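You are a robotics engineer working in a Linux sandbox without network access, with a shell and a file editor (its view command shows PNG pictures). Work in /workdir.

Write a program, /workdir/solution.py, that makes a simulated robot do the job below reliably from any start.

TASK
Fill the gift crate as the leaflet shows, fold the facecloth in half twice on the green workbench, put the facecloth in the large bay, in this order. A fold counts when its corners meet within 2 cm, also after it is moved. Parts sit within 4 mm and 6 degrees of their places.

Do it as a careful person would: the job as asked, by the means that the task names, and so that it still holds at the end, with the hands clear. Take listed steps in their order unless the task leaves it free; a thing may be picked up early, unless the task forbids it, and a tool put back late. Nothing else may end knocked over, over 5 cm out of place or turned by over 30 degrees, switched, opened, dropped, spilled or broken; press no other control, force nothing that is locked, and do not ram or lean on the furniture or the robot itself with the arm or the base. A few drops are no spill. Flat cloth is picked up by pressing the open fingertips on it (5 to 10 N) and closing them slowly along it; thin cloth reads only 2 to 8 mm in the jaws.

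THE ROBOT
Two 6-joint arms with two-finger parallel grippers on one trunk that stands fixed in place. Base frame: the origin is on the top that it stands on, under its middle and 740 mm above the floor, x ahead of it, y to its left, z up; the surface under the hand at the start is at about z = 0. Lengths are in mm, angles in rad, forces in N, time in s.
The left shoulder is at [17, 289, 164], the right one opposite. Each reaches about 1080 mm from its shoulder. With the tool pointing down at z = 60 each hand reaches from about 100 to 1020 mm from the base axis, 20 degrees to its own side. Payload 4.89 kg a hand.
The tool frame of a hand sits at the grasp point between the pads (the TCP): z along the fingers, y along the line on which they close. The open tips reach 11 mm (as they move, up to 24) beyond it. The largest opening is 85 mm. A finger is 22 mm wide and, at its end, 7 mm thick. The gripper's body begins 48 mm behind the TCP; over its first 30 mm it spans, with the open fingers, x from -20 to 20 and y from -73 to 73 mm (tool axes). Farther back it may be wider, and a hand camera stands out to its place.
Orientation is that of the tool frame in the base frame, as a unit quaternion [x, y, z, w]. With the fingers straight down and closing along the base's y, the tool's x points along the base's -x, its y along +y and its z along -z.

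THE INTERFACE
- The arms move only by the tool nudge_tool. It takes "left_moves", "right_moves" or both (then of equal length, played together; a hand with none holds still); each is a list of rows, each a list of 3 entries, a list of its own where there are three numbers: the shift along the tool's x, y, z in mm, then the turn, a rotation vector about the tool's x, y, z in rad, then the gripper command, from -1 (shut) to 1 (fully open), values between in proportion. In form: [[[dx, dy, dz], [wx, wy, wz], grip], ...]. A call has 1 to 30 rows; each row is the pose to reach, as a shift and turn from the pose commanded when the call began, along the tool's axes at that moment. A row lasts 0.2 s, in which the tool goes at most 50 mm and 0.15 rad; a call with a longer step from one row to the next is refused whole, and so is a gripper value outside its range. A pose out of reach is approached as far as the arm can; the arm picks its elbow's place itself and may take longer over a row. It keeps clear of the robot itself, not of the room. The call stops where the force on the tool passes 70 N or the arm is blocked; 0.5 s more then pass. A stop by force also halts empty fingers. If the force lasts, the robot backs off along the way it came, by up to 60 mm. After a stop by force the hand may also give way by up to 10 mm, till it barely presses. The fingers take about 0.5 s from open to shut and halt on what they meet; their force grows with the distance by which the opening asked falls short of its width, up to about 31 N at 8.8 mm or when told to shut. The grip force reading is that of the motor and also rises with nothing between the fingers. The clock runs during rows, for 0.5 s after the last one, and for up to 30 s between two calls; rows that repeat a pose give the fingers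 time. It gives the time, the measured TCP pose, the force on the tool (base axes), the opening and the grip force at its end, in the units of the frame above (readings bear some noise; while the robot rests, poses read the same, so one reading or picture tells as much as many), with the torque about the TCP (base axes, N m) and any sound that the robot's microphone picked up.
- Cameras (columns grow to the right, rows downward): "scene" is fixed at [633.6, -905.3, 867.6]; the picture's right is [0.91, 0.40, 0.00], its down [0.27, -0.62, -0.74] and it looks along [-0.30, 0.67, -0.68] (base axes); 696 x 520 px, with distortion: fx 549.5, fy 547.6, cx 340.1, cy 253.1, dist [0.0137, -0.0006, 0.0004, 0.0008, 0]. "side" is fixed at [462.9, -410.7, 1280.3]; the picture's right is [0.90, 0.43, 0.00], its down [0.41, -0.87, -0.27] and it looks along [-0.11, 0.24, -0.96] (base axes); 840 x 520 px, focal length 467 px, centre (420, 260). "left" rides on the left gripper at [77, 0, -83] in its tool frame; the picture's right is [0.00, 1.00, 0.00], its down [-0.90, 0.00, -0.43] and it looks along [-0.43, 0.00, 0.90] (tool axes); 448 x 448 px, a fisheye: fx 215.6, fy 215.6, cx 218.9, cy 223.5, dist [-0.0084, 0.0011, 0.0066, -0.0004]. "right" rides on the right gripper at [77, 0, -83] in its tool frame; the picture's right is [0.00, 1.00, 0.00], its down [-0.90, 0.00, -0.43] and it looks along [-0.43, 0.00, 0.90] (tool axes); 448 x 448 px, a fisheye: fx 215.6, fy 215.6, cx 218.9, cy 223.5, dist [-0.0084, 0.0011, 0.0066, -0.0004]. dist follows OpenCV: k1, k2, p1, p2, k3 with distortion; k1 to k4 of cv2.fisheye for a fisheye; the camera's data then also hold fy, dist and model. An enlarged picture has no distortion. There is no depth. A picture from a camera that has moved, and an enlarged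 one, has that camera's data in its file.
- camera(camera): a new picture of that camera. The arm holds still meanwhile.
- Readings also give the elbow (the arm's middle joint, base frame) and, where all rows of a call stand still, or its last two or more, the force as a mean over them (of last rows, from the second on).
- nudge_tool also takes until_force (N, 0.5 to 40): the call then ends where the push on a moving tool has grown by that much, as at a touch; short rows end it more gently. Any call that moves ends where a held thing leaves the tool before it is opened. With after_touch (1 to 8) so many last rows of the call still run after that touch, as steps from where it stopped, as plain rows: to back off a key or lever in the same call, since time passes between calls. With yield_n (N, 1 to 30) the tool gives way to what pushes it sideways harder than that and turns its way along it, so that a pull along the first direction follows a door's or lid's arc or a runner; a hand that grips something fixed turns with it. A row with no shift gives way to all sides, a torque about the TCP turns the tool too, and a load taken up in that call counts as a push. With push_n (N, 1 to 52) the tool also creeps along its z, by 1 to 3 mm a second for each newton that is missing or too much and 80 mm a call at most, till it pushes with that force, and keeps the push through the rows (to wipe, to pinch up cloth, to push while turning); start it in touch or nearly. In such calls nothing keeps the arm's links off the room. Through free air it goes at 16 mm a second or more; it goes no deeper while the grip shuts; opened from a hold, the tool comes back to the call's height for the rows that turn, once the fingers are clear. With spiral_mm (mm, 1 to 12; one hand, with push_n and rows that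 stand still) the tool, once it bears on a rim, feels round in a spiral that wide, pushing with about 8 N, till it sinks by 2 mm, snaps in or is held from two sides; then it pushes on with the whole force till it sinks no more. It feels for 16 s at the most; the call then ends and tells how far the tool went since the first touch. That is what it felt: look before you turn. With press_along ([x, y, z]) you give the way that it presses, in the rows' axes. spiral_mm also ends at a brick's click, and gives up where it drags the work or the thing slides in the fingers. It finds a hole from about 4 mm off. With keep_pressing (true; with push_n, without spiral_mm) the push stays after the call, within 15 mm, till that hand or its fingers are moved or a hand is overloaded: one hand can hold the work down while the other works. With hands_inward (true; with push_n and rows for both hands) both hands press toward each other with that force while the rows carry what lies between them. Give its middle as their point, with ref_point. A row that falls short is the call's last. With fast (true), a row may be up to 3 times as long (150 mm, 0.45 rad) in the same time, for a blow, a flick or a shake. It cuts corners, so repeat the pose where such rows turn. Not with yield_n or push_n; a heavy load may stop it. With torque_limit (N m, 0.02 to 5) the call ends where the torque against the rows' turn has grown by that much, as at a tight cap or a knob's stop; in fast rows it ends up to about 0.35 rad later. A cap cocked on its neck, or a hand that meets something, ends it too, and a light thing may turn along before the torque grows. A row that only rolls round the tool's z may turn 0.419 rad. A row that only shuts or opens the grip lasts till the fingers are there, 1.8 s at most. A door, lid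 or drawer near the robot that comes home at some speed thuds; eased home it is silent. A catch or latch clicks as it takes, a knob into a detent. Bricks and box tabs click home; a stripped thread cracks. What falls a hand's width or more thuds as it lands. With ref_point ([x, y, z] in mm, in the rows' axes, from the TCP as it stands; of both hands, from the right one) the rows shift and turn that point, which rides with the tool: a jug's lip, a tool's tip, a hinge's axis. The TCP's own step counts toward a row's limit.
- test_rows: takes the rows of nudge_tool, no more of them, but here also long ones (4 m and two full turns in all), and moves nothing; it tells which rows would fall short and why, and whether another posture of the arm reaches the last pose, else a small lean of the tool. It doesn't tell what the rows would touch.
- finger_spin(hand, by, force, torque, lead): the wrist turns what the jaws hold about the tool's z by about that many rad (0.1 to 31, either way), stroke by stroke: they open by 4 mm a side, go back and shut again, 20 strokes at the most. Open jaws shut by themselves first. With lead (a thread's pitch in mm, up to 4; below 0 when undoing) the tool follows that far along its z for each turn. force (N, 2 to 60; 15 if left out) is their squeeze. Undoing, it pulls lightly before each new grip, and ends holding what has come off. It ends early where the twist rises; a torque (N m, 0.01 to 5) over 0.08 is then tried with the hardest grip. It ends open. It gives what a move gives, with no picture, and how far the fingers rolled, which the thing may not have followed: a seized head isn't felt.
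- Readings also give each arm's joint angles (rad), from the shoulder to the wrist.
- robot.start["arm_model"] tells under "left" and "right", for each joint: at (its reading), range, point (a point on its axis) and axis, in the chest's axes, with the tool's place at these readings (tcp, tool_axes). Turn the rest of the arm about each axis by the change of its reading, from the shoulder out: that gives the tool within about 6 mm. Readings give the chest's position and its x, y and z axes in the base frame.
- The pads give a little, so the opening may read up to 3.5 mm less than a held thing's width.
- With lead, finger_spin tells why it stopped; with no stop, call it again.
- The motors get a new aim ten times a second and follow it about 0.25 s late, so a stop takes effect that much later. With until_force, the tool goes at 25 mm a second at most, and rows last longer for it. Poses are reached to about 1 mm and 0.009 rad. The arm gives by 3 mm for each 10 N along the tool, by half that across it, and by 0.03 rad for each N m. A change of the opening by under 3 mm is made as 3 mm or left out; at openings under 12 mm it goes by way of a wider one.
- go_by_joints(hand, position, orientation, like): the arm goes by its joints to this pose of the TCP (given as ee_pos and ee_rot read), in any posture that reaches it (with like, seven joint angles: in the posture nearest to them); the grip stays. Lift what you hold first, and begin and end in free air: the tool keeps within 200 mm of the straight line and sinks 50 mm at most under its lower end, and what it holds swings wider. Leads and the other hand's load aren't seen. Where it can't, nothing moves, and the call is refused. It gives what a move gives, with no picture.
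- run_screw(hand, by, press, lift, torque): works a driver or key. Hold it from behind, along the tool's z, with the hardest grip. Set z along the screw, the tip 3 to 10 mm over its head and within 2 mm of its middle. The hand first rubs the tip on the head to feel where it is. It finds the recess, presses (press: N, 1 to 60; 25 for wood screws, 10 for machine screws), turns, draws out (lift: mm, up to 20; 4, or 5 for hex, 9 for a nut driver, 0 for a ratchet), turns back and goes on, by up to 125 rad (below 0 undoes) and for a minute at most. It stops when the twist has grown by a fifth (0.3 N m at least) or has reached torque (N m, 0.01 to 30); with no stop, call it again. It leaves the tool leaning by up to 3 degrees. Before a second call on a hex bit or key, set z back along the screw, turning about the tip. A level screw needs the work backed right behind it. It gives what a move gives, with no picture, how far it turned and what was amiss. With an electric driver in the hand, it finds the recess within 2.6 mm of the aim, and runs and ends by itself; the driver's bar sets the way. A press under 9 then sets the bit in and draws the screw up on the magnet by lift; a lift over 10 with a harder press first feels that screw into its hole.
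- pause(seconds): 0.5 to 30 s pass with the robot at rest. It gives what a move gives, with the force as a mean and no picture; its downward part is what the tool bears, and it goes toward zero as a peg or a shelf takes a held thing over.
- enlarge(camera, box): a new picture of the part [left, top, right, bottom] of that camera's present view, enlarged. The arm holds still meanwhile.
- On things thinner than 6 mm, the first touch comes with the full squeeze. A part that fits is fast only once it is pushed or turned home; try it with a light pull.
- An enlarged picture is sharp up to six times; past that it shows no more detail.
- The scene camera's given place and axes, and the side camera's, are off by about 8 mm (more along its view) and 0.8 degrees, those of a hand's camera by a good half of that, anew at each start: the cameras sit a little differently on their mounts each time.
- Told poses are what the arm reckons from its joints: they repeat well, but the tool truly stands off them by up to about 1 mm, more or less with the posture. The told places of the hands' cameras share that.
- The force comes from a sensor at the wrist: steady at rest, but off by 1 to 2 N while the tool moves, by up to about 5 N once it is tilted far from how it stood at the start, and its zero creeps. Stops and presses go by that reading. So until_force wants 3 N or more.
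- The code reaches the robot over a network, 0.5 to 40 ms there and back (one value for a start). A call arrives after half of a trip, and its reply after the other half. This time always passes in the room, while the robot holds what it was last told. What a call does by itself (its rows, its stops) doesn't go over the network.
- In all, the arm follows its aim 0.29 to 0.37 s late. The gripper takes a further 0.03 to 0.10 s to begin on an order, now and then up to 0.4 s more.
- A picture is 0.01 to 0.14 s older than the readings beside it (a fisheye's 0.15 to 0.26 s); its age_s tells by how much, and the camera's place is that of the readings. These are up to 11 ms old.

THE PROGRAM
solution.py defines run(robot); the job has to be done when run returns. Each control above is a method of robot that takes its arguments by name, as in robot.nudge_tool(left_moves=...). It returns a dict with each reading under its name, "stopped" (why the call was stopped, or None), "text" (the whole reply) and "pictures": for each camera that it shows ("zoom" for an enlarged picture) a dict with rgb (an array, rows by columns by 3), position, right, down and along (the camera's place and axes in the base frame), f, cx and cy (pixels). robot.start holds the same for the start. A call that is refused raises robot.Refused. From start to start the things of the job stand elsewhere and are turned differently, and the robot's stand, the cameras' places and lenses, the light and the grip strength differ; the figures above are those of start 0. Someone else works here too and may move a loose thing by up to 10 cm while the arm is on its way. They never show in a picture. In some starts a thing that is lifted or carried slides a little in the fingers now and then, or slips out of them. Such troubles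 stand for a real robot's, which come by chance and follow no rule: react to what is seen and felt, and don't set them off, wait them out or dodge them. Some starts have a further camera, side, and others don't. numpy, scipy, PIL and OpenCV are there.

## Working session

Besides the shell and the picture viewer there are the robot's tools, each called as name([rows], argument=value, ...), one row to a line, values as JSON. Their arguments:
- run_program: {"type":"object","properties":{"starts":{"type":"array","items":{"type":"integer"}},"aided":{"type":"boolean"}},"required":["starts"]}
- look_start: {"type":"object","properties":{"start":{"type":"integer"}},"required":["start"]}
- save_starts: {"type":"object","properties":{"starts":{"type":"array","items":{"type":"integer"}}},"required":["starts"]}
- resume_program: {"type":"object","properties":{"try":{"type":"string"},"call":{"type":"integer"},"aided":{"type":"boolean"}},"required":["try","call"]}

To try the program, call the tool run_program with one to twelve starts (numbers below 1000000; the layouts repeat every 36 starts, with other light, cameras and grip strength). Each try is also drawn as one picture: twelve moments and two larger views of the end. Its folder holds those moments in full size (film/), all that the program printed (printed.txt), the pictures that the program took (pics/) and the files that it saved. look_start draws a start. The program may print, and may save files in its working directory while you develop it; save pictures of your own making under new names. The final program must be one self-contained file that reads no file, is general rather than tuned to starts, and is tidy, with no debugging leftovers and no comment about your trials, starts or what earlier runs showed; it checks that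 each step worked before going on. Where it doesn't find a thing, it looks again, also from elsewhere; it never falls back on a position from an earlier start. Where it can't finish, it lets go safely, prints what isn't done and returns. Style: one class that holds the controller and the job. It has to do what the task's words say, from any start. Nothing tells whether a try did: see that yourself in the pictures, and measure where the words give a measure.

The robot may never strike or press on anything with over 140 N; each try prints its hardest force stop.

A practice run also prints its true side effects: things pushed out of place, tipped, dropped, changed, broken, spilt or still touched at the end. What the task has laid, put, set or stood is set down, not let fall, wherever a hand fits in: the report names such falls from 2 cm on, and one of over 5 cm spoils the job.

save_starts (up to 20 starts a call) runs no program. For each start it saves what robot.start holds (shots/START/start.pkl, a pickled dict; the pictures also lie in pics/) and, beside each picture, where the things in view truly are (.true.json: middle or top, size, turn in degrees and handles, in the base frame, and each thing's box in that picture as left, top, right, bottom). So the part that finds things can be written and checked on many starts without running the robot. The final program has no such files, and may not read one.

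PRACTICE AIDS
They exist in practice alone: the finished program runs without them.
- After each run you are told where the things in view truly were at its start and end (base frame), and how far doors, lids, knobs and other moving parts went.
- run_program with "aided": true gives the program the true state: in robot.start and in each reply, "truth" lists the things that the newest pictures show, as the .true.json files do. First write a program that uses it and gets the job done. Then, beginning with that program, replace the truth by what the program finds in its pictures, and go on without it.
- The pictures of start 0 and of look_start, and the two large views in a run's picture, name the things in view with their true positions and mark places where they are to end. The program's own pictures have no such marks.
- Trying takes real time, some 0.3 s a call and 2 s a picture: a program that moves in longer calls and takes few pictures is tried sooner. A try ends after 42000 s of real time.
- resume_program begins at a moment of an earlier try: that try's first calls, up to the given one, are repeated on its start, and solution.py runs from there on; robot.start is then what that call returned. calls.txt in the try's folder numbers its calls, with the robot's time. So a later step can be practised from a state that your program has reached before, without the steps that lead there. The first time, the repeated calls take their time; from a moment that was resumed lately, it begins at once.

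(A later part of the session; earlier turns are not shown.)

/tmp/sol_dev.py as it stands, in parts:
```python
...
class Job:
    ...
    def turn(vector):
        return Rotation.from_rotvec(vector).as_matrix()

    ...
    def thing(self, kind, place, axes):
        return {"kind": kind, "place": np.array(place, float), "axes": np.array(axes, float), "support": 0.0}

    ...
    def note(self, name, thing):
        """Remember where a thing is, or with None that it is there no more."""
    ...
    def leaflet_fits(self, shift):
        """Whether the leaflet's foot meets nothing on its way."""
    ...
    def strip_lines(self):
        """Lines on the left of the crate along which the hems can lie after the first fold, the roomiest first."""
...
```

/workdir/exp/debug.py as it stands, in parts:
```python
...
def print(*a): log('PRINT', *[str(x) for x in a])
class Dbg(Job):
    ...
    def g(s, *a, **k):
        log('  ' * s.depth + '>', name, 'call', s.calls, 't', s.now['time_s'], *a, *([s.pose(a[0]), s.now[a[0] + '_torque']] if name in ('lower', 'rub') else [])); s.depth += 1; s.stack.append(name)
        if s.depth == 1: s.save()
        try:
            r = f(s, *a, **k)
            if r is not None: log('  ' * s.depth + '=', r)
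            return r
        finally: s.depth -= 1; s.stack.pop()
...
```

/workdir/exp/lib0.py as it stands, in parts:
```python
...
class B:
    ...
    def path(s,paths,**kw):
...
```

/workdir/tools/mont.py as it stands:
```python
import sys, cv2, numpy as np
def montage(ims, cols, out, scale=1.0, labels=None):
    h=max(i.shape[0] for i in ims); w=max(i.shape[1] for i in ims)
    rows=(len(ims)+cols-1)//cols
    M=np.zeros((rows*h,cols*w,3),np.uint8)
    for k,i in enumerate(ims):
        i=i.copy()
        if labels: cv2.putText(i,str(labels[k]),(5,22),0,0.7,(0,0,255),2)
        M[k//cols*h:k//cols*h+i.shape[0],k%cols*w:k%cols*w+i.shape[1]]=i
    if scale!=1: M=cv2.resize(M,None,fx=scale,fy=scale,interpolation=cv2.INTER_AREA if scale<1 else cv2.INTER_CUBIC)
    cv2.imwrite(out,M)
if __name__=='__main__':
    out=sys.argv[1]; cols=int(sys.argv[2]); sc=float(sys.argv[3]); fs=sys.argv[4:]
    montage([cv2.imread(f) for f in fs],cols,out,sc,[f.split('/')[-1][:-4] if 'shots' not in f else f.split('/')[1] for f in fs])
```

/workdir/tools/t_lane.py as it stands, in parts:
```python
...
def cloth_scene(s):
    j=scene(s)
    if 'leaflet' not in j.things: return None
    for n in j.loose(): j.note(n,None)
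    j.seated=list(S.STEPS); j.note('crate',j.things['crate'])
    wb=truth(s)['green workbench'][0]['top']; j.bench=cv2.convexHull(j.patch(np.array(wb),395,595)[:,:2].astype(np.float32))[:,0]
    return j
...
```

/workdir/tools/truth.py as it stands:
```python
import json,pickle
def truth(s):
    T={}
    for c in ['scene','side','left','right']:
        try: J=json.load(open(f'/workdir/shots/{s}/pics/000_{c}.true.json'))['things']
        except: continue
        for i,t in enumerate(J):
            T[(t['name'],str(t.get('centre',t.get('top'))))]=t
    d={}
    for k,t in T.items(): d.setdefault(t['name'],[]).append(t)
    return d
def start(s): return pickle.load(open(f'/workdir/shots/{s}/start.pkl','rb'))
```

View /workdir/view/a.png

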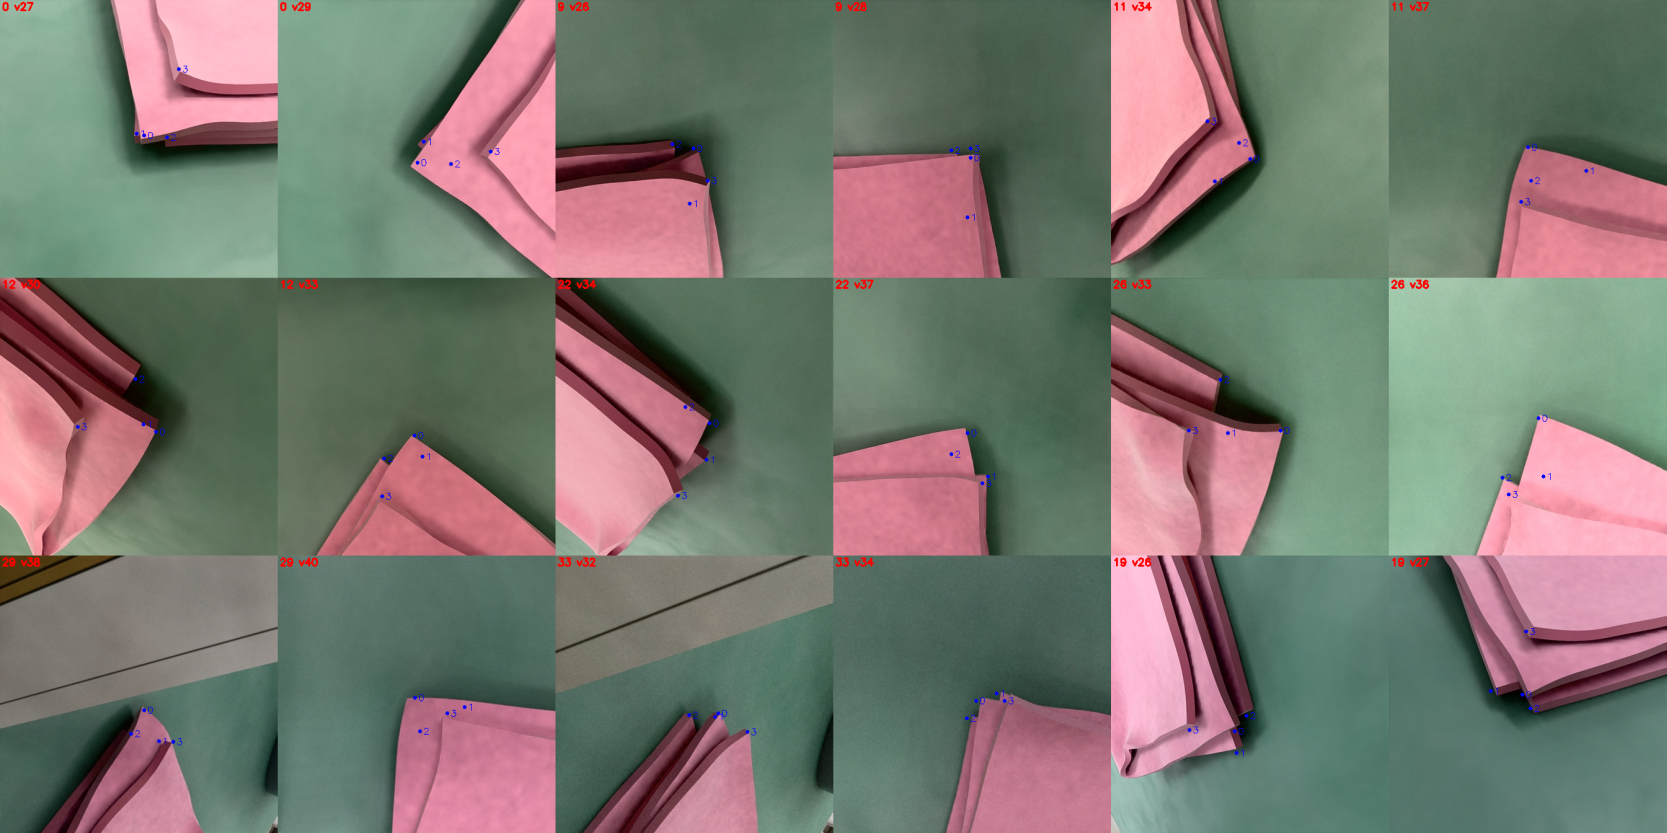

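```bash
cd /workdir; python3 tools/sum.py 052 v | grep -v '^ *$' | cut -c1-200 | grep -v '^[0-9]*:' | grep -v 'hang' | head -60; for s in 0 9 11 12 19 22 26 29 33; do echo $s $(sed -n '/STAGE packet/,$p' runs/052_start$s/log.txt | grep 'CLOTH see' | awk '{print $8,$10}'); done
```

```text
   T-B (13,17) (1,14) [290 141 296 140] | packet (-13,2) (-16,12) (-2,-7) MAX 23 [141 150 137 144] 
      jaws (-13,0) (-267,7) (-270,-5) z[ 8  3  5 19] 
      lead (-13,2) (-44,8) (-31,0) z[ 9  3 23 42] 
      open (-14,1) (-32,12) (-17,-4) z[ 8  3 34 40] 
    | bay (-14,-3) (-12,3) (1,-5) MAX 17 [146 149 138 143] 
    t288.8
   T-B (-50,12) (-50,16) [124 297 138 286] | packet (-17,-5) (-11,-3) (0,46) MAX 53 [150 134 129 139] 
      jaws (-16,-51) (-279,-47) (-262,-4) z[24  3  6 27] 
      lead (-17,-2) (-54,2) (-34,46) z[ 9  3 25 45] 
      open (-17,-3) (-53,-1) (-14,41) z[ 8  3 26 46] 
    | bay (-3,-6) (-6,-1) (-4,52) MAX 59 [141 133 135 129] 
    t293.3
   T-B (-6,14) (-31,7) [290 143 293 155] | packet (-5,-31) (6,-32) (3,-27) MAX 32 [141 145 158 148] 
      jaws (-5,-31) (-278,-21) (-261,-26) z[10  3  3 23] 
      lead (-3,-31) (-39,-26) (-27,-27) z[12  3 18 39] 
      open (-4,-33) (-33,-31) (-14,-29) z[10  3 47 40] 
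    | bay (3,-35) (6,-30) (2,-29) MAX 36 [140 141 149 135] 
    t287.3
   T-B (3,14) (-17,11) [293 135 301 147] | packet (-11,-18) (-16,-20) (0,-23) MAX 26 [140 152 147 149] 
      jaws (-11,-18) (-273,-12) (-269,-20) z[14  3 10 21] 
      lead (-11,-18) (-36,-14) (-29,-20) z[14  3 29 40] 
      open (-11,-16) (-42,-10) (-13,-23) z[10  3 35 35] 
    !LEAFLET MOVED [188.0, -118.0, 133.0] [193.0, -120.0, 133.0] | bay (-7,-18) (-4,-22) (3,-22) MAX 23 [141 147 143 143] 
    t330.0
   T-B (0,9) (-11,10) [298 143 300 136] | packet (-9,-11) (-16,-6) (4,-7) MAX 21 [140 154 144 144] 
      jaws (-9,-11) (-269,-3) (-266,-6) z[13  3 10 23] 
      lead (-9,-10) (-35,-3) (-26,-6) z[10  3 27 40] 
      open (-11,-11) (-26,14) (-12,-5) z[10  3 31 40] 
    | bay (1,-11) (-9,-10) (6,-5) MAX 16 [141 146 142 137] 
    t394.2
   T-B (-73,1) (-62,1) [286 130 296 143] | packet (-9,-2) (-11,-1) (-8,110) MAX 113 [126 143 139 147] 
      jaws (-6,-62) (-258,-64) (-276,18) z[22  3 11 31] 
      lead (-8,-3) (-33,-1) (-15,108) z[ 9  3 30 12] 
      open (-8,-4) (-24,-1) (-24,106) z[ 8  3 34 13] 
    | bay (-9,-7) (-3,-8) (-26,103) MAX 114 [126 138 137 148] 
    t334.5
   T-B (7,16) (-9,13) [304 130 296 136] | packet (-14,-10) (-17,6) (-9,-11) MAX 19 [145 148 143 143] 
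      jaws (-14,-10) (-276,3) (-272,-7) z[13  3  7 20] 
      lead (-13,-9) (-34,2) (-26,-7) z[11  3 26 38] 
      open (-14,-9) (-26,8) (-10,-9) z[ 9  3 24 16] 
    !RuntimeError: the left arm was stopped: it cannot get there t264.2
   T-B (17,24) (-13,16) [308 130 301 136] | packet (-16,-12) (-2,0) (-7,-20) MAX 22 [141 144 145 145] 
      jaws (-16,-12) (-278,-1) (-278,-20) z[15  3  3 16] 
      lead (-16,-12) (-39,-2) (-27,-21) z[12  3 23 36] 
      open (-16,-12) (-39,0) (-13,-22) z[ 9  3 48 30] 
    | bay (-16,-6) (-2,-5) (-6,-19) MAX 20 [143 141 141 143] 
    t322.5
   T-B (2,9) (-14,8) [292 142 299 145] | packet (-6,-15) (-8,-11) (18,-9) MAX 27 [137 160 142 152] 
      jaws (-6,-15) (-270,-9) (-266,-9) z[14  3  7 21] 
      lead (-6,-15) (-33,-10) (-35,-11) z[13  3 23 40] 
      open (-6,-14) (-21,-1) (-10,-8) z[12  3 21 47] 
    | bay (1,-11) (-2,-16) (16,-10) MAX 19 [139 151 140 143] 
    t332.6
   T-B (7,20) (-14,12) [303 136 302 136] | packet (-12,-14) (-2,-7) (-1,-19) MAX 19 [141 146 147 148] 
      jaws (-12,-14) (-270,-5) (-262,-13) z[ 8  3  9 22] 
      lead (-12,-14) (-35,-7) (-28,-15) z[10  3 29 39] 
      open (-12,-14) (-19,-1) (-10,-19) z[ 9  3 41 34] 
    | bay (1,-20) (0,-13) (0,-21) MAX 21 [143 137 141 136] 
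    t463.1
   T-B (10,21) (-8,10) [305 136 299 136] | packet (-10,-9) (0,1) (-3,-7) MAX 14 [148 143 147 144] 
0 [[250,360,13],[253,367,7],[264,359,3],[273,364,28]] 42.0 [[480,40,17],[485,38,12],[481,24,8],[488,25,32]] 43.0
9 [[289,388,3],[310,406,8],[293,379,3],[284,386,25]] 39.0 [[452,81,14],[482,80,14],[446,82,8],[451,85,31]] 48.0
11 [[228,221,4],[236,243,7],[240,222,3],[244,218,23]] 32.0 [[460,-12,10],[483,-14,12],[465,-23,8],[461,-20,26]] 39.0
12 [[257,328,11],[265,331,7],[266,316,3],[275,316,26]] 38.0 [[460,47,18],[466,41,14],[454,42,8],[456,31,30]] 44.0
19 [[291,309,13],[287,323,8],[296,308,3],[306,322,26]] 32.0
22 [[265,321,8],[272,342,7],[278,322,3],[273,340,27]] 38.0 [[484,13,13],[504,19,13],[497,3,8],[498,17,32]] 44.0
26 [[250,231,5],[271,233,8],[272,216,3],[275,219,26]] 35.0 [[505,-3,11],[516,-19,14],[504,-18,8],[500,-22,25]] 42.0
29 [[237,153,4],[240,172,7],[249,155,3],[241,164,20]] 37.0 [[518,-4,14],[539,-5,14],[519,-2,8],[526,-4,25]] 44.0
33 [[224,181,14],[222,189,8],[231,178,3],[223,190,27]] 29.0 [[512,-11,18],[522,0,14],[516,-10,8],[516,-8,30]] 35.0
```

```bash
cd /workdir; sed -n '/STAGE away/,$p' runs/052_start19/log.txt | cut -c1-420 | head -14; sed -n '/STAGE packet/,$p' runs/052_start11/log.txt | cut -c1-200 | head -22; grep -h 'STAGE\|RECT\|LANE' runs/052_start8/log.txt | cut -c1-220 | head -8
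```

```text
STAGE away
SHORT 106 left hand out of reach, approached as far as the arm can: row 1 (row 1: the arm would meet the robot's body; short by 32.0 mm and 0.0 rad) [113.5, 294.0, 111.0, 0.53, -0.63, -2.36] [484.2, -463.3, 418.6, 0.0, 0.0, -0.01]
Traceback (most recent call last):
  File "solution.py", line 2205, in run
    s.put_away(Q); s.see_cloth(level=20.0)
    ~~~~~~~~~~^^^
  File "solution.py", line 2157, in put_away
    s.half = 130; log('STAGE away'); s.snaps = s.film; super().put_away(Q); log('STAGE bay'); log('LINE', s.bearing(-s.things['crate']['axes'][:, 0])); s.snaps = False
                                                       ~~~~~~~~~~~~~~~~^^^
  File "solution.py", line 2012, in put_away
    stances = self.begin_lead(self.put_away_plans(corners), P["gap3"])["stances"]
              ~~~~~~~~~~~~~~~^^^^^^^^^^^^^^^^^^^^^^^^^^^^^^^^^^^^^^^^^
  File "solution.py", line 2159, in begin_lead
    r = super().begin_lead(plans, gap)
STAGE packet
CLOTH see v33 call 113 t 264.6 [[228,221,4],[236,243,7],[240,222,3],[244,218,23]] 0.28 32.0
RECT [[274.0, 356.0], [230.0, 222.0], [374.0, 171.0], [416.0, 312.0]] [140.59, 152.4, 147.43, 149.02] 0.93 0.26
SIDE packet 34 [-126.0, -80.37, 149.6]
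SIDE packet 35 [43.0, -145.27, 109.9]
SIDE packet 36 [-128.8, -7.97, 130.6]
SIDE packet 37 [-18.3, -7.47, 199.7]
STAGE away
REPORT ends [[373.93, 171.13, 0.0], [416.28, 312.35, 0.0]] [[-7.0, -7.38, 0.0], [1.38, 0.38, 0.0]]
CLOTH report v39 call 127 t 304.7 [[228,221,4],[236,243,7],[240,222,3],[244,218,23]] 0.28 32.0
LEAFLET MOVED [188.0, -118.0, 133.0] [193.0, -120.0, 133.0]
  lead 128 [379.3, 246.3, 53.1, 0.08, 0.25, -1.86] [-0.3, -0.5, -0.1] 78.0
 STOP 129  the force on the tool changed by as much as was a [378.8, 246.5, 23.9, 0.07, 0.25, -1.86] [-0.8, -0.7, 1.5]
  jaws 130 [343.7, 257.2, 31.4, 0.07, 0.25, -1.86] [4.5, -3.5, 15.3] 13.6
  lead 131 [518.1, 96.1, 53.1, 0.26, 0.02, -3.06] [-0.5, -0.1, -0.9] 12.0
  lead 132 [534.4, -73.4, 59.3, 0.26, 0.02, -3.06] [-0.2, -0.2, -0.7] 12.0
  lead 133 [539.0, -114.4, 50.9, 0.26, 0.02, -3.06] [-0.6, 0.3, -0.6] 12.0
  lead 135 [538.1, -120.5, 143.4, 0.26, 0.02, -3.06] [0.5, -0.6, -0.9] 44.0
STAGE bay
LINE -3.06
CLOTH see v40 call 137 t 330.0 [[460,-12,10],[483,-14,12],[465,-23,8],[461,-20,26]] 0.27 39.0
RECT [[603.0, -3.0], [463.0, -14.0], [470.0, -161.0], [612.0, -147.0]] [141.04, 147.26, 143.28, 143.86] 0.93 0.25
LANE [420.0, 158.23, -0.2] []
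RECT [[403.0, 256.0], [503.0, 246.0], [501.0, 480.0], [416.0, 451.0]] [100.82, 234.0, 89.96, 195.43] 0.71 0.29
STAGE spread
RECT [[485.0, 84.0], [598.0, 343.0], [365.0, 454.0], [293.0, 183.0]] [283.17, 257.34, 280.31, 216.19] 0.82 0.76
STAGE spread
RECT [[382.0, 428.0], [314.0, 141.0], [549.0, 99.0], [611.0, 386.0]] [294.53, 238.93, 293.16, 232.8] 0.96 0.81
STAGE fold1
RECT [[380.0, 428.0], [314.0, 143.0], [549.0, 99.0], [612.0, 386.0]] [293.12, 239.45, 293.21, 235.59] 0.96 0.81
```

```bash
cd /workdir; cat tools/fake.py | head -40; cat > tools/t_s.py <<'EOF'
from fake import *
import itertools
for s in map(int, sys.argv[1:]):
    j = cloth_scene(s); L = j.things['leaflet']; o = ['%2d leaf %s crate %s' % (s, L['place'][:2].round(), j.things['crate']['place'][:2].round())]
    for dx in (0, 45):
        if dx: o.append('fits %s' % [d for d in (30, 45, 60, 75) if j.leaflet_fits(np.array([d, 0, 0.]))][-1:]); j.note('leaflet', dict(L, place=L['place'] + [dx, 0, 0]))
        t0 = time.time(); st = list(itertools.islice(j.strip_lines(), 1)); o.append('%d: %s %.0fs' % (dx, [x.round(1).tolist() for x in st], time.time() - t0))
        if st: break
    print(*o, flush=True)
EOF
cd tools; (python3 t_s.py 1 2 4 5 6 7 8 > /tmp/a1 &  python3 t_s.py 10 13 20 21 23 27 31 32 > /tmp/a2; wait); cat /tmp/a1 /tmp/a2
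```

```text
# a kinematic stand-in robot for catching python errors in the cloth code: fake.py start
from t_lane import *
import importlib.util, traceback, pickle
from scipy.spatial.transform import Rotation as R
class Fake:
    class Refused(Exception): pass
    def __init__(f, j): f.j = j; f.st = {k: v for k, v in j.now.items() if k not in ('pictures', 'truth')}
    def test_rows(f, **k): return {'text': 'every row is in reach'}
    def nudge_tool(f, **k):
        for h in ('left', 'right'):
            if h + '_moves' in k:
                rows = k[h + '_moves']; assert 1 <= len(rows) <= 30
                last = np.zeros(3); lr = R.identity()
                for r in rows:
                    assert np.linalg.norm(np.array(r[0]) - last) <= 50.01, 'step'; assert (lr.inv() * R.from_rotvec(r[1])).magnitude() <= .1501, 'turn'; last = np.array(r[0]); lr = R.from_rotvec(r[1])
                A = R.from_quat(f.st[h + '_ee_rot']); r = rows[-1]
                f.st[h + '_ee_pos'] = list(np.array(f.st[h + '_ee_pos']) + A.apply(r[0])); f.st[h + '_ee_rot'] = list((A * R.from_rotvec(r[1])).as_quat()); f.st[h + '_finger_gap'] = max(6., (r[2] + 1) * 42.5)
                f.st['time_s'] += .1 * len(rows)
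        return dict(f.st, stopped=None, text='')
def outl(Q):
    return np.concatenate([np.linspace(a, b, int(np.linalg.norm(b - a) / 2), endpoint=False) for a, b in zip(Q, np.roll(Q, -1, 0))])
if __name__ == '__main__':
    if len(sys.argv) > 2:
        spec = importlib.util.spec_from_file_location('solution', '/workdir/solution.py'); S = importlib.util.module_from_spec(spec); spec.loader.exec_module(S)
    s = int(sys.argv[1]); j0 = cloth_scene(s); cls = getattr(S, 'Re', S.Job); j = cls.__new__(cls); j.__dict__.update(j0.__dict__); j.robot = Fake(j0); j.now = dict(j.robot.st)
    S._f = sys.stdout if len(sys.argv) > 2 else open('/dev/null', 'w'); j.calls = 0; j.n = 0; j.depth = 0; j.stack = []; j.truth = []; j.snap = lambda *a: None
    j.lane = pickle.load(open('/tmp/lane%d.pkl' % s, 'rb')); j.see_ends = lambda *a: np.zeros(3); seq = []
    heap = outl(j.ahead_of(j.moved_edge(j.lane, 0, 60, .3), 170, 150))
    def see(*a, **k):
        seq.append(1); n = len(seq)
        if n < 5: return heap
        if n == 5: return outl(j.ahead_of(j.lane, 296, 296))
        return outl(j.ahead_of(j.line, *((296, 142) if n == 6 else (146, 146))))
    j.see_cloth = see
    if cls is S.Job:
        f = j.fold
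        def fold(*a): j.line = f(*a); return j.line
        j.fold = fold
    t0 = time.time(); line = j.fold_cloth(); print('folded', len(seq), time.time() - t0)
    j.put_away(j.facing(see(), j.heading(line[2] + np.pi / 2))); print('away', j.now['time_s'])
 1 leaf [236. -42.] crate [558.   6.] 0: [] 7s fits [30] 45: [[440.0, 291.0, -0.6]] 12s
 2 leaf [189. -76.] crate [516. -31.] 0: [] 7s fits [75] 45: [[420.0, 244.0, -0.6]] 12s
 4 leaf [235.  39.] crate [554.  58.] 0: [] 6s fits [60] 45: [] 7s
10 leaf [227. -20.] crate [568.  -4.] 0: [] 7s fits [45] 45: [] 10sTraceback (most recent call last):
  File "/workdir/tools/t_s.py", line 4, in <module>
    j = cloth_scene(s); L = j.things['leaflet']; o = ['%2d leaf %s crate %s' % (s, L['place'][:2].round(), j.things['crate']['place'][:2].round())]
                            ^^^^^^^^
AttributeError: 'NoneType' object has no attribute 'things'
Traceback (most recent call last):
  File "/workdir/tools/t_s.py", line 4, in <module>
    j = cloth_scene(s); L = j.things['leaflet']; o = ['%2d leaf %s crate %s' % (s, L['place'][:2].round(), j.things['crate']['place'][:2].round())]
                            ^^^^^^^^
AttributeError: 'NoneType' object has no attribute 'things'
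```

```bash
cd /workdir; cat tools/t_lane.py | head -30; python3 - <<'EOF'
import sys; sys.path.insert(0,'/workdir/tools')
from truth import truth
for s in range(36):
    T=truth(s); g=lambda k:[t for n in T for t in T[n] if k in n]
    L=g('leaflet'); C=g('crate'); W=g('workbench')
    print(s, 'leaf',L and (L[0]['centre'][:2],L[0]['yaw']),'crate',C[0]['centre'][:2],C[0]['yaw'], W and W[0].get('centre',W[0].get('top')), 'cloth', g('facecloth') and g('facecloth')[0]['centre'][:2])
EOF
```

```text
from t_plan import *
def cloth_scene(s):
    j=scene(s)
    if 'leaflet' not in j.things: return None
    for n in j.loose(): j.note(n,None)
    j.seated=list(S.STEPS); j.note('crate',j.things['crate'])
    wb=truth(s)['green workbench'][0]['top']; j.bench=cv2.convexHull(j.patch(np.array(wb),395,595)[:,:2].astype(np.float32))[:,0]
    return j
def rect(j,line,d,a=0): return np.array([j.by_edge(line,x,y) for x,y in ((-150,a),(150,a),(150,d),(-150,d))])
if __name__=='__main__':
  for s in map(int,sys.argv[1:]):
    j=cloth_scene(s)
    if j is None: continue
    t0=time.time(); j.choose_places(); t1=time.time()-t0; out=[]
    for a in (-117,117):
        out.append(int(bool(j.plan_lead([j.lane_station(j.lane,252,a,h) for h in (0,90)]+j.spread_path(j.lane,252)))))
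    F=rect(j,j.lane,300); f1=[(lambda st:st and round(st[-2]['left'][3:5]@np.cross(S.UP,j.heading(j.lane[2]))[:2],1))(j.plan_first_fold(np.roll(F,1,0)+a*j.heading(j.lane[2]))) for a in (0,)]
    c=j.things['crate']['place']; out.append(int(j.lane[1]-c[1]))
    S2=np.array([j.by_edge(j.lane,x,y) for x,y in ((-70,300),(-70,0),(75,0),(75,300))]); S2=S2-60*j.heading(j.lane[2]); f2=j.plan_second_fold(np.concatenate([np.linspace(a,b,50) for a,b in zip(S2,np.roll(S2,-1,0))]),S2)
    print(s,j.lane.round(1),'spread',out,'f1',f1,'f2',f2 and [f2[k]['left'][3:5].round(1) for k in (0,-2)],'%.0f'%t1,flush=True)
0 leaf ([212.0, -105.0], 80.0) crate [515.0, -50.0] 90.0 [300.0, 30.0, 0.0] cloth [432.0, 234.0]
1 leaf ([236.0, -42.0], 76.0) crate [558.0, 6.0] 95.0 [350.0, 80.0, 0.0] cloth [524.0, 361.0]
2 leaf ([189.0, -76.0], 82.0) crate [516.0, -31.0] 78.0 [300.0, 30.0, 0.0] cloth [513.0, 338.0]
3 leaf ([222.0, -118.0], 82.0) crate [559.0, -109.0] 86.0 [350.0, -20.0, 0.0] cloth [523.0, 285.0]
4 leaf ([235.0, 39.0], 82.0) crate [554.0, 58.0] 89.0 [350.0, 130.0, 0.0] cloth [524.0, 447.0]
5 leaf [] crate [563.0, 11.0] 85.0 [350.0, 80.0, 0.0] cloth [534.0, 371.0]
6 leaf [] crate [504.0, -104.0] 86.0 [300.0, -20.0, 0.0] cloth [480.0, 242.0]
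7 leaf [] crate [570.0, 10.0] 92.0 [350.0, 80.0, 0.0] cloth [551.0, 316.0]
8 leaf ([212.0, -115.0], 86.0) crate [563.0, -36.0] 83.0 [350.0, 30.0, 0.0] cloth [465.0, 332.0]
9 leaf ([198.0, -50.0], 93.0) crate [501.0, 2.0] 93.0 [300.0, 80.0, 0.0] cloth [430.0, 373.0]
10 leaf ([227.0, -20.0], 71.0) crate [568.0, -4.0] 92.0 [350.0, 80.0, 0.0] cloth [581.0, 328.0]
11 leaf ([188.0, -118.0], 96.0) crate [510.0, -93.0] 95.0 [300.0, -20.0, 0.0] cloth [451.0, 310.0]
12 leaf ([197.0, -71.0], 88.0) crate [494.0, -37.0] 90.0 [300.0, 30.0, 0.0] cloth [453.0, 342.0]
13 leaf [] crate [569.0, 7.0] 86.0 [350.0, 80.0, 0.0] cloth [558.0, 339.0]
14 leaf ([190.0, -69.0], 88.0) crate [510.0, -41.0] 91.0 [300.0, 30.0, 0.0] cloth [395.0, 276.0]
15 leaf ([222.0, -44.0], 96.0) crate [551.0, 16.0] 92.0 [350.0, 80.0, 0.0] cloth [507.0, 291.0]
16 leaf ([225.0, -65.0], 86.0) crate [566.0, -22.0] 88.0 [350.0, 80.0, 0.0] cloth [577.0, 327.0]
17 leaf ([268.0, -194.0], 93.0) crate [562.0, -142.0] 87.0 [350.0, -70.0, 0.0] cloth [530.0, 206.0]
18 leaf ([236.0, -32.0], 96.0) crate [561.0, 7.0] 95.0 [350.0, 80.0, 0.0] cloth [562.0, 362.0]
19 leaf ([251.0, -19.0], 93.0) crate [561.0, -7.0] 93.0 [350.0, 80.0, 0.0] cloth [465.0, 292.0]
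20 leaf [] crate [507.0, -56.0] 91.0 [300.0, 30.0, 0.0] cloth [453.0, 341.0]
21 leaf [] crate [496.0, -58.0] 91.0 [300.0, 30.0, 0.0] cloth [412.0, 285.0]
22 leaf ([223.0, -109.0], 83.0) crate [540.0, -60.0] 90.0 [350.0, 30.0, 0.0] cloth [436.0, 255.0]
23 leaf ([185.0, -14.0], 94.0) crate [490.0, 40.0] 90.0 [300.0, 130.0, 0.0] cloth [470.0, 445.0]
24 leaf ([238.0, -45.0], 108.0) crate [540.0, -10.0] 90.0 [350.0, 80.0, 0.0] cloth [454.0, 352.0]
25 leaf ([189.0, -101.0], 90.0) crate [511.0, -44.0] 90.0 [300.0, 30.0, 0.0] cloth [423.0, 347.0]
26 leaf ([249.0, -118.0], 82.0) crate [550.0, -95.0] 92.0 [350.0, -20.0, 0.0] cloth [504.0, 291.0]
27 leaf [] crate [566.0, 8.0] 79.0 [350.0, 80.0, 0.0] cloth [498.0, 372.0]
28 leaf ([232.0, -50.0], 81.0) crate [540.0, -10.0] 90.0 [350.0, 80.0, 0.0] cloth [447.0, 305.0]
29 leaf ([221.0, -127.0], 96.0) crate [556.0, -88.0] 84.0 [350.0, -20.0, 0.0] cloth [565.0, 250.0]
30 leaf ([194.0, -136.0], 87.0) crate [490.0, -110.0] 90.0 [300.0, -20.0, 0.0] cloth [449.0, 218.0]
31 leaf ([217.0, -9.0], 83.0) crate [571.0, 11.0] 82.0 [350.0, 80.0, 0.0] cloth [502.0, 409.0]
32 leaf [] crate [565.0, 8.0] 95.0 [350.0, 80.0, 0.0] cloth [448.0, 390.0]
33 leaf ([239.0, -128.0], 100.0) crate [564.0, -85.0] 94.0 [350.0, -20.0, 0.0] cloth [531.0, 223.0]
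34 leaf ([247.0, -46.0], 91.0) crate [550.0, -16.0] 87.0 [350.0, 80.0, 0.0] cloth [533.0, 369.0]
35 leaf ([212.0, -55.0], 95.0) crate [540.0, -4.0] 90.0 [350.0, 80.0, 0.0] cloth [577.0, 358.0]
```

```bash
cd /workdir; rm -f view/a.png; ls shots/4/ shots/4/pics | head -20; python3 tools/mont.py view/a.png 2 0.9 shots/4/pics/000_scene.png shots/10/pics/000_scene.png shots/23/pics/000_scene.png shots/8/pics/000_scene.png; python3 - <<'EOF'
import sys; sys.path.insert(0,'/workdir/tools')
from truth import truth
T=truth(4); print({n:T[n][0] for n in T if 'board' in n or 'leaf' in n or 'mat' in n}); print(list(T))
EOF
sed -n 1,25p tools/t_plan.py
```

```text
shots/4/:
pics
start.pkl

shots/4/pics:
000_left.json
000_left.png
000_left.true.json
000_right.json
000_right.png
000_right.true.json
000_scene.json
000_scene.png
000_scene.true.json
000_side.json
000_side.png
000_side.true.json
{'board of gift parts': {'name': 'board of gift parts', 'centre': [550.0, -230.0, 8.0], 'size': [220.0, 270.0, 16.0], 'yaw': 90.0, 'tilt': 0, 'foot_top_z': [0.0, 16.0], 'box': [233, 16, 403, 192]}, 'gift set leaflet': {'name': 'gift set leaflet', 'centre': [235.0, 39.0, 133.0], 'size': [420.0, 193.0, 265.0], 'yaw': 82.0, 'tilt': 0, 'foot_top_z': [0.0, 265.0]}}
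['pine gift crate', 'long divider', 'short divider', 'pink serum bottle', 'teal toner flask', 'orange sun lotion bottle', 'purple night cream jar', 'blue cleanser bottle', 'facecloth', 'green workbench', 'large bay', 'board of gift parts', 'gift set leaflet']
from dev import *
import time
def scene(s):
    j=job(s); T=truth(s)
    for k in (s%36,s%36+36):
        if k<40:
            for n,l in truth(k).items(): 
                if len(l)>len(T.get(n,[])): T[n]=l
    for n,l in T.items():
        for i,t in enumerate(l):
            if n.split()[0] in ('facecloth','green','large','board'): continue
            th=tthing(j,t)
            if th['kind'] in S.BOTTLES and t['tilt']>45: th['axes']=j.turn([0,0,np.radians(t['yaw'])])@j.turn([np.pi/2,0,0])
            j.note(th['kind'] if th['kind'] in('crate','leaflet') else f"{th['kind']} {i}",th)
    return j
if __name__=='__main__':
  for s in range(36):
    j=scene(s); t0=time.time()
    if 'leaflet' not in j.things: print(s,'no leaflet'); continue
    r={n:round(j.plan_pick(n)['room']) for n in j.loose()}
    out=[]
    def fake(shift,j=j):
        o=j.travel; 
        def stop(h,p,gap=None): out.append((shift[:2].tolist(),h,p.round(1).tolist())); raise KeyError
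        j.travel=stop; return S.Job.slide_leaflet(j,shift)
```

View /workdir/view/a.png

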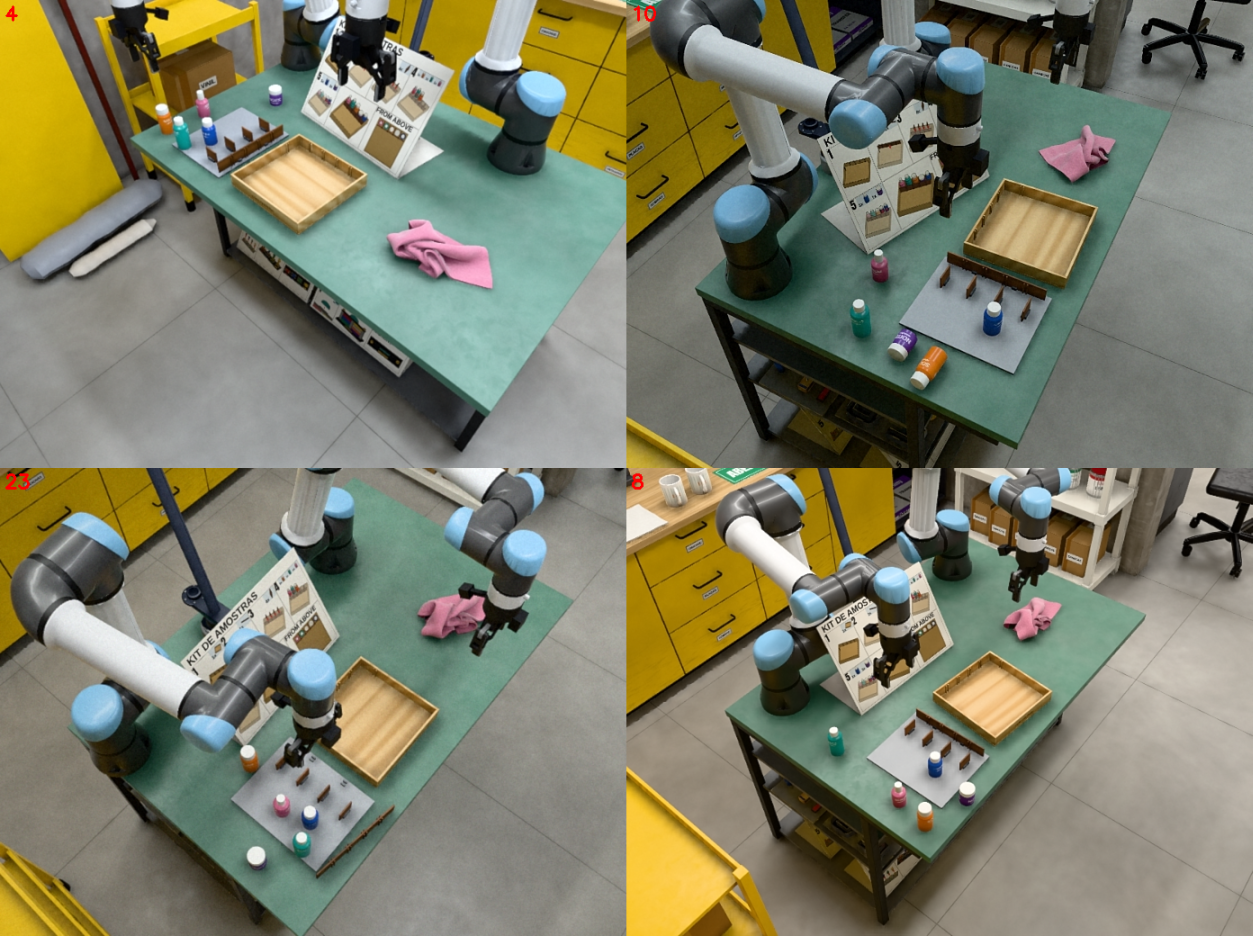

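```bash
cd /workdir; python3 - <<'EOF'
p='tools/t_lane.py'; t=open(p).read()
t=t.replace("    if 'leaflet' not in j.things: return None\n","    if 'leaflet' not in j.things: j.note('leaflet',j.thing('leaflet',j.things['crate']['place']+[-335,-45,0],j.turn([0,0,-0.12])))\n")
open(p,'w').write(t)
EOF
cat > tools/t_s.py <<'EOF'
from fake import *
import itertools
for s in map(int, sys.argv[1:]):
    j = cloth_scene(s); L = j.things['leaflet']; o = ['%2d leaf %s crate %s' % (s, L['place'][:2].round(), j.things['crate']['place'][:2].round())]
    for d in ((40, -100), (40, -180), (20, -260), (0, -2000)):
        d = np.array([*d, 0.]); j.note('leaflet', L); fits = j.leaflet_fits(d); j.note('leaflet', dict(L, place=L['place'] + d))
        st = list(itertools.islice(j.strip_lines(), 1)); o.append('%s%s: %s' % (d[:2].astype(int).tolist(), '' if fits else 'X', [x.round(1).tolist() for x in st]))
    print(*o, flush=True)
EOF
cd tools; (python3 t_s.py 1 4 8 > /tmp/a1 &  python3 t_s.py 10 23 31 > /tmp/a2; wait); cat /tmp/a1 /tmp/a2
```

```text
 1 leaf [236. -42.] crate [558.   6.] [40, -100]X: [[440.0, 261.0, -0.4]] [40, -180]: [[420.0, 196.0, 0.0]] [20, -260]: [[400.0, 181.0, 0.0]] [0, -2000]: [[360.0, 176.0, 0.0]]
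 4 leaf [235.  39.] crate [554.  58.] [40, -100]: [[440.0, 298.0, -0.4]] [40, -180]: [[440.0, 298.0, -0.4]] [20, -260]: [[400.0, 218.0, 0.0]] [0, -2000]: [[420.0, 233.0, 0.0]]
 8 leaf [ 212. -115.] crate [563. -36.] [40, -100]: [[400.0, 149.0, 0.0]] [40, -180]: [[400.0, 149.0, 0.0]] [20, -260]: [[400.0, 149.0, 0.0]] [0, -2000]: [[400.0, 149.0, 0.0]]
10 leaf [227. -20.] crate [568.  -4.] [40, -100]: [[420.0, 221.0, -0.4]] [40, -180]: [[420.0, 171.0, 0.0]] [20, -260]: [[400.0, 171.0, 0.0]] [0, -2000]: [[380.0, 181.0, 0.0]]
23 leaf [185. -14.] crate [490.  40.] [40, -100]: [[400.0, 215.0, 0.0]] [40, -180]: [[380.0, 200.0, 0.0]] [20, -260]: [[360.0, 200.0, 0.0]] [0, -2000]: [[400.0, 215.0, 0.0]]
31 leaf [217.  -9.] crate [571.  11.] [40, -100]: [[440.0, 246.0, -0.4]] [40, -180]: [[440.0, 261.0, -0.4]] [20, -260]: [[400.0, 201.0, 0.0]] [0, -2000]: [[400.0, 201.0, 0.0]]
```

```bash
cd /workdir; python3 - <<'EOF'
import sys; sys.path.insert(0,'/workdir/tools')
from truth import truth
import numpy as np
o=[]
for s in range(36):
    T=truth(s); B=T.get('board of gift parts'); C=T['pine gift crate'][0]; W=T['green workbench'][0]['top']
    if B: o.append((s,int(B[0]['centre'][0]-W[0]),int(B[0]['centre'][1]-W[1]),int(B[0]['yaw']),int(B[0]['centre'][0]-C['centre'][0]),int(B[0]['centre'][1]-C['centre'][1])))
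print(o)
EOF
cat parts/27_find.py | sed -n 1,60p
```

```text
[(0, 200, -360, 90, -15, -280), (1, 200, -360, 90, -8, -286), (2, 200, -360, 90, -16, -299), (3, 200, -360, 90, -9, -271), (4, 200, -360, 90, -4, -288), (5, 200, -360, 90, -13, -291), (7, 200, -360, 90, -20, -290), (8, 200, -360, 90, -13, -294), (9, 202, -355, 91, 1, -277), (10, 200, -360, 90, -18, -276), (11, 200, -360, 90, -10, -287), (12, 200, -360, 90, 6, -293), (13, 200, -360, 90, -19, -287), (14, 200, -360, 90, -10, -289), (15, 200, -360, 90, -1, -296), (16, 200, -360, 90, -16, -258), (17, 200, -360, 90, -12, -288), (18, 200, -360, 90, -11, -287), (19, 200, -360, 90, -11, -273), (20, 200, -360, 90, -7, -274), (21, 200, -360, 90, 4, -272), (22, 200, -360, 90, 10, -270), (23, 200, -360, 90, 10, -270), (24, 200, -360, 90, 10, -270), (25, 200, -360, 90, -11, -286), (26, 200, -360, 90, 0, -285), (27, 200, -360, 90, -16, -288), (28, 200, -360, 90, 10, -270), (29, 200, -360, 90, -6, -292), (30, 200, -360, 90, 10, -270), (31, 200, -360, 90, -21, -291), (32, 200, -360, 90, -15, -288), (33, 200, -360, 90, -14, -295), (34, 200, -360, 90, 0, -264), (35, 200, -360, 90, 10, -276)]

    # ------------------------------------------------------------------ finding things

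    def evidence(self, views, points, colour):
        """How well points match a colour, as a mean over the views; nan where none shows them."""
        total, count = 0.0, 0.0
        for view in views:
            seen = self.visible(view, points)
            total = total + seen * self.sample(self.shade(view, colour), self.project(view, points))
            count = count + seen
        return np.where(count > 0, total / np.maximum(count, 1), np.nan)

    def search_level(self, kind, views, region, probes):
        """The best level pose of a large thing, by probes (points, colour, weight) on and around it."""
        places = np.array(list(itertools.product(np.arange(*region[0], 16.0), np.arange(*region[1], 16.0), [0.0])))
        found = []
        for yaw in np.arange(-0.6, 0.61, 0.1):
            axes = self.turn(UP * yaw)
            scores = sum(weight * np.nan_to_num(self.evidence(views, places[:, None] + points @ axes.T, colour), nan=0.4).mean(axis=1)
                         for points, colour, weight in probes)
            found.append((scores.max(), self.thing(kind, places[scores.argmax()], axes)))
        found.sort(key=lambda entry: -entry[0])
        return max((self.fit(thing, views, 24.0, SLACK_COARSE) for _, thing in found[:3]), key=lambda thing: thing["support"])

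    def find_crate(self, views):
        ring = np.array([[x, y, 0.0] for x in np.linspace(-1, 1, 5) for y in np.linspace(-1, 1, 5) if max(abs(x), abs(y)) == 1])
        probes = [(ring * 113.0 + UP * 40.0, "wood", 1.0), (ring * 60.0, "wood", 0.5), (ring * 145.0 + UP * 30.0, "wood", -1.0)]
        return self.search_level("crate", views, ((330.0, 720.0), (-330.0, 260.0)), probes)

    def find_leaflet(self, views):
        (front, _), (back, top) = LEAFLET_FACE
        across, rise = np.linspace(-195.0, 195.0, 9), np.linspace(0.03, 0.95, 5)

        def face(spots):
            return np.array([[front + (back - front) * share, y, top * share] for y, share in spots])

        inside = face([(y, share) for y in across for share in rise[[0, -1]]] + [(y, share) for y in across[[0, -1]] for share in rise])
        beside = face([(y, share) for y in (-230.0, 230.0) for share in rise / 2])
        before = np.array([[front + 14.0, y, 0.0] for y in across])
        probes = [(inside, "white", 1.0), (inside, "bench", -1.0), (beside, "bench", 0.7), (before, "bench", 0.7)]
        return self.search_level("leaflet", views, ((60.0, 400.0), (-330.0, 260.0)), probes)

    def blobs(self, view, colour, least, most):
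        """Patches of a colour over the bench, of an area between these: their pixels, the largest first."""
        mask = cv2.morphologyEx((self.shade(view, colour) > 0.5).astype(np.uint8), cv2.MORPH_CLOSE, np.ones((3, 3)))
        count, labels, stats, _ = cv2.connectedComponentsWithStats(mask)
        found = []
        for label in sorted(range(1, count), key=lambda label: -stats[label, 4])[:12]:
            pixels = np.argwhere(labels == label)[:, ::-1]
            point = self.on_level(view, pixels.mean(axis=0), 25.0)
            area = len(pixels) * ((point - self.eye(view)[0]) @ view["axes"][:, 2] / view["f"][0])**2
            if least < area < most and 80.0 < point[0] < 860.0 and abs(point[1]) < 780.0:
                found.append(pixels)
        return found

    def overlap(self, thing, views):
        """How well a thing's colours fill its outlines and stop at them, from -1 to 1."""
        inside, around = [], []
        for view in views:
            for points, colour in self.shape(thing["kind"]):
```

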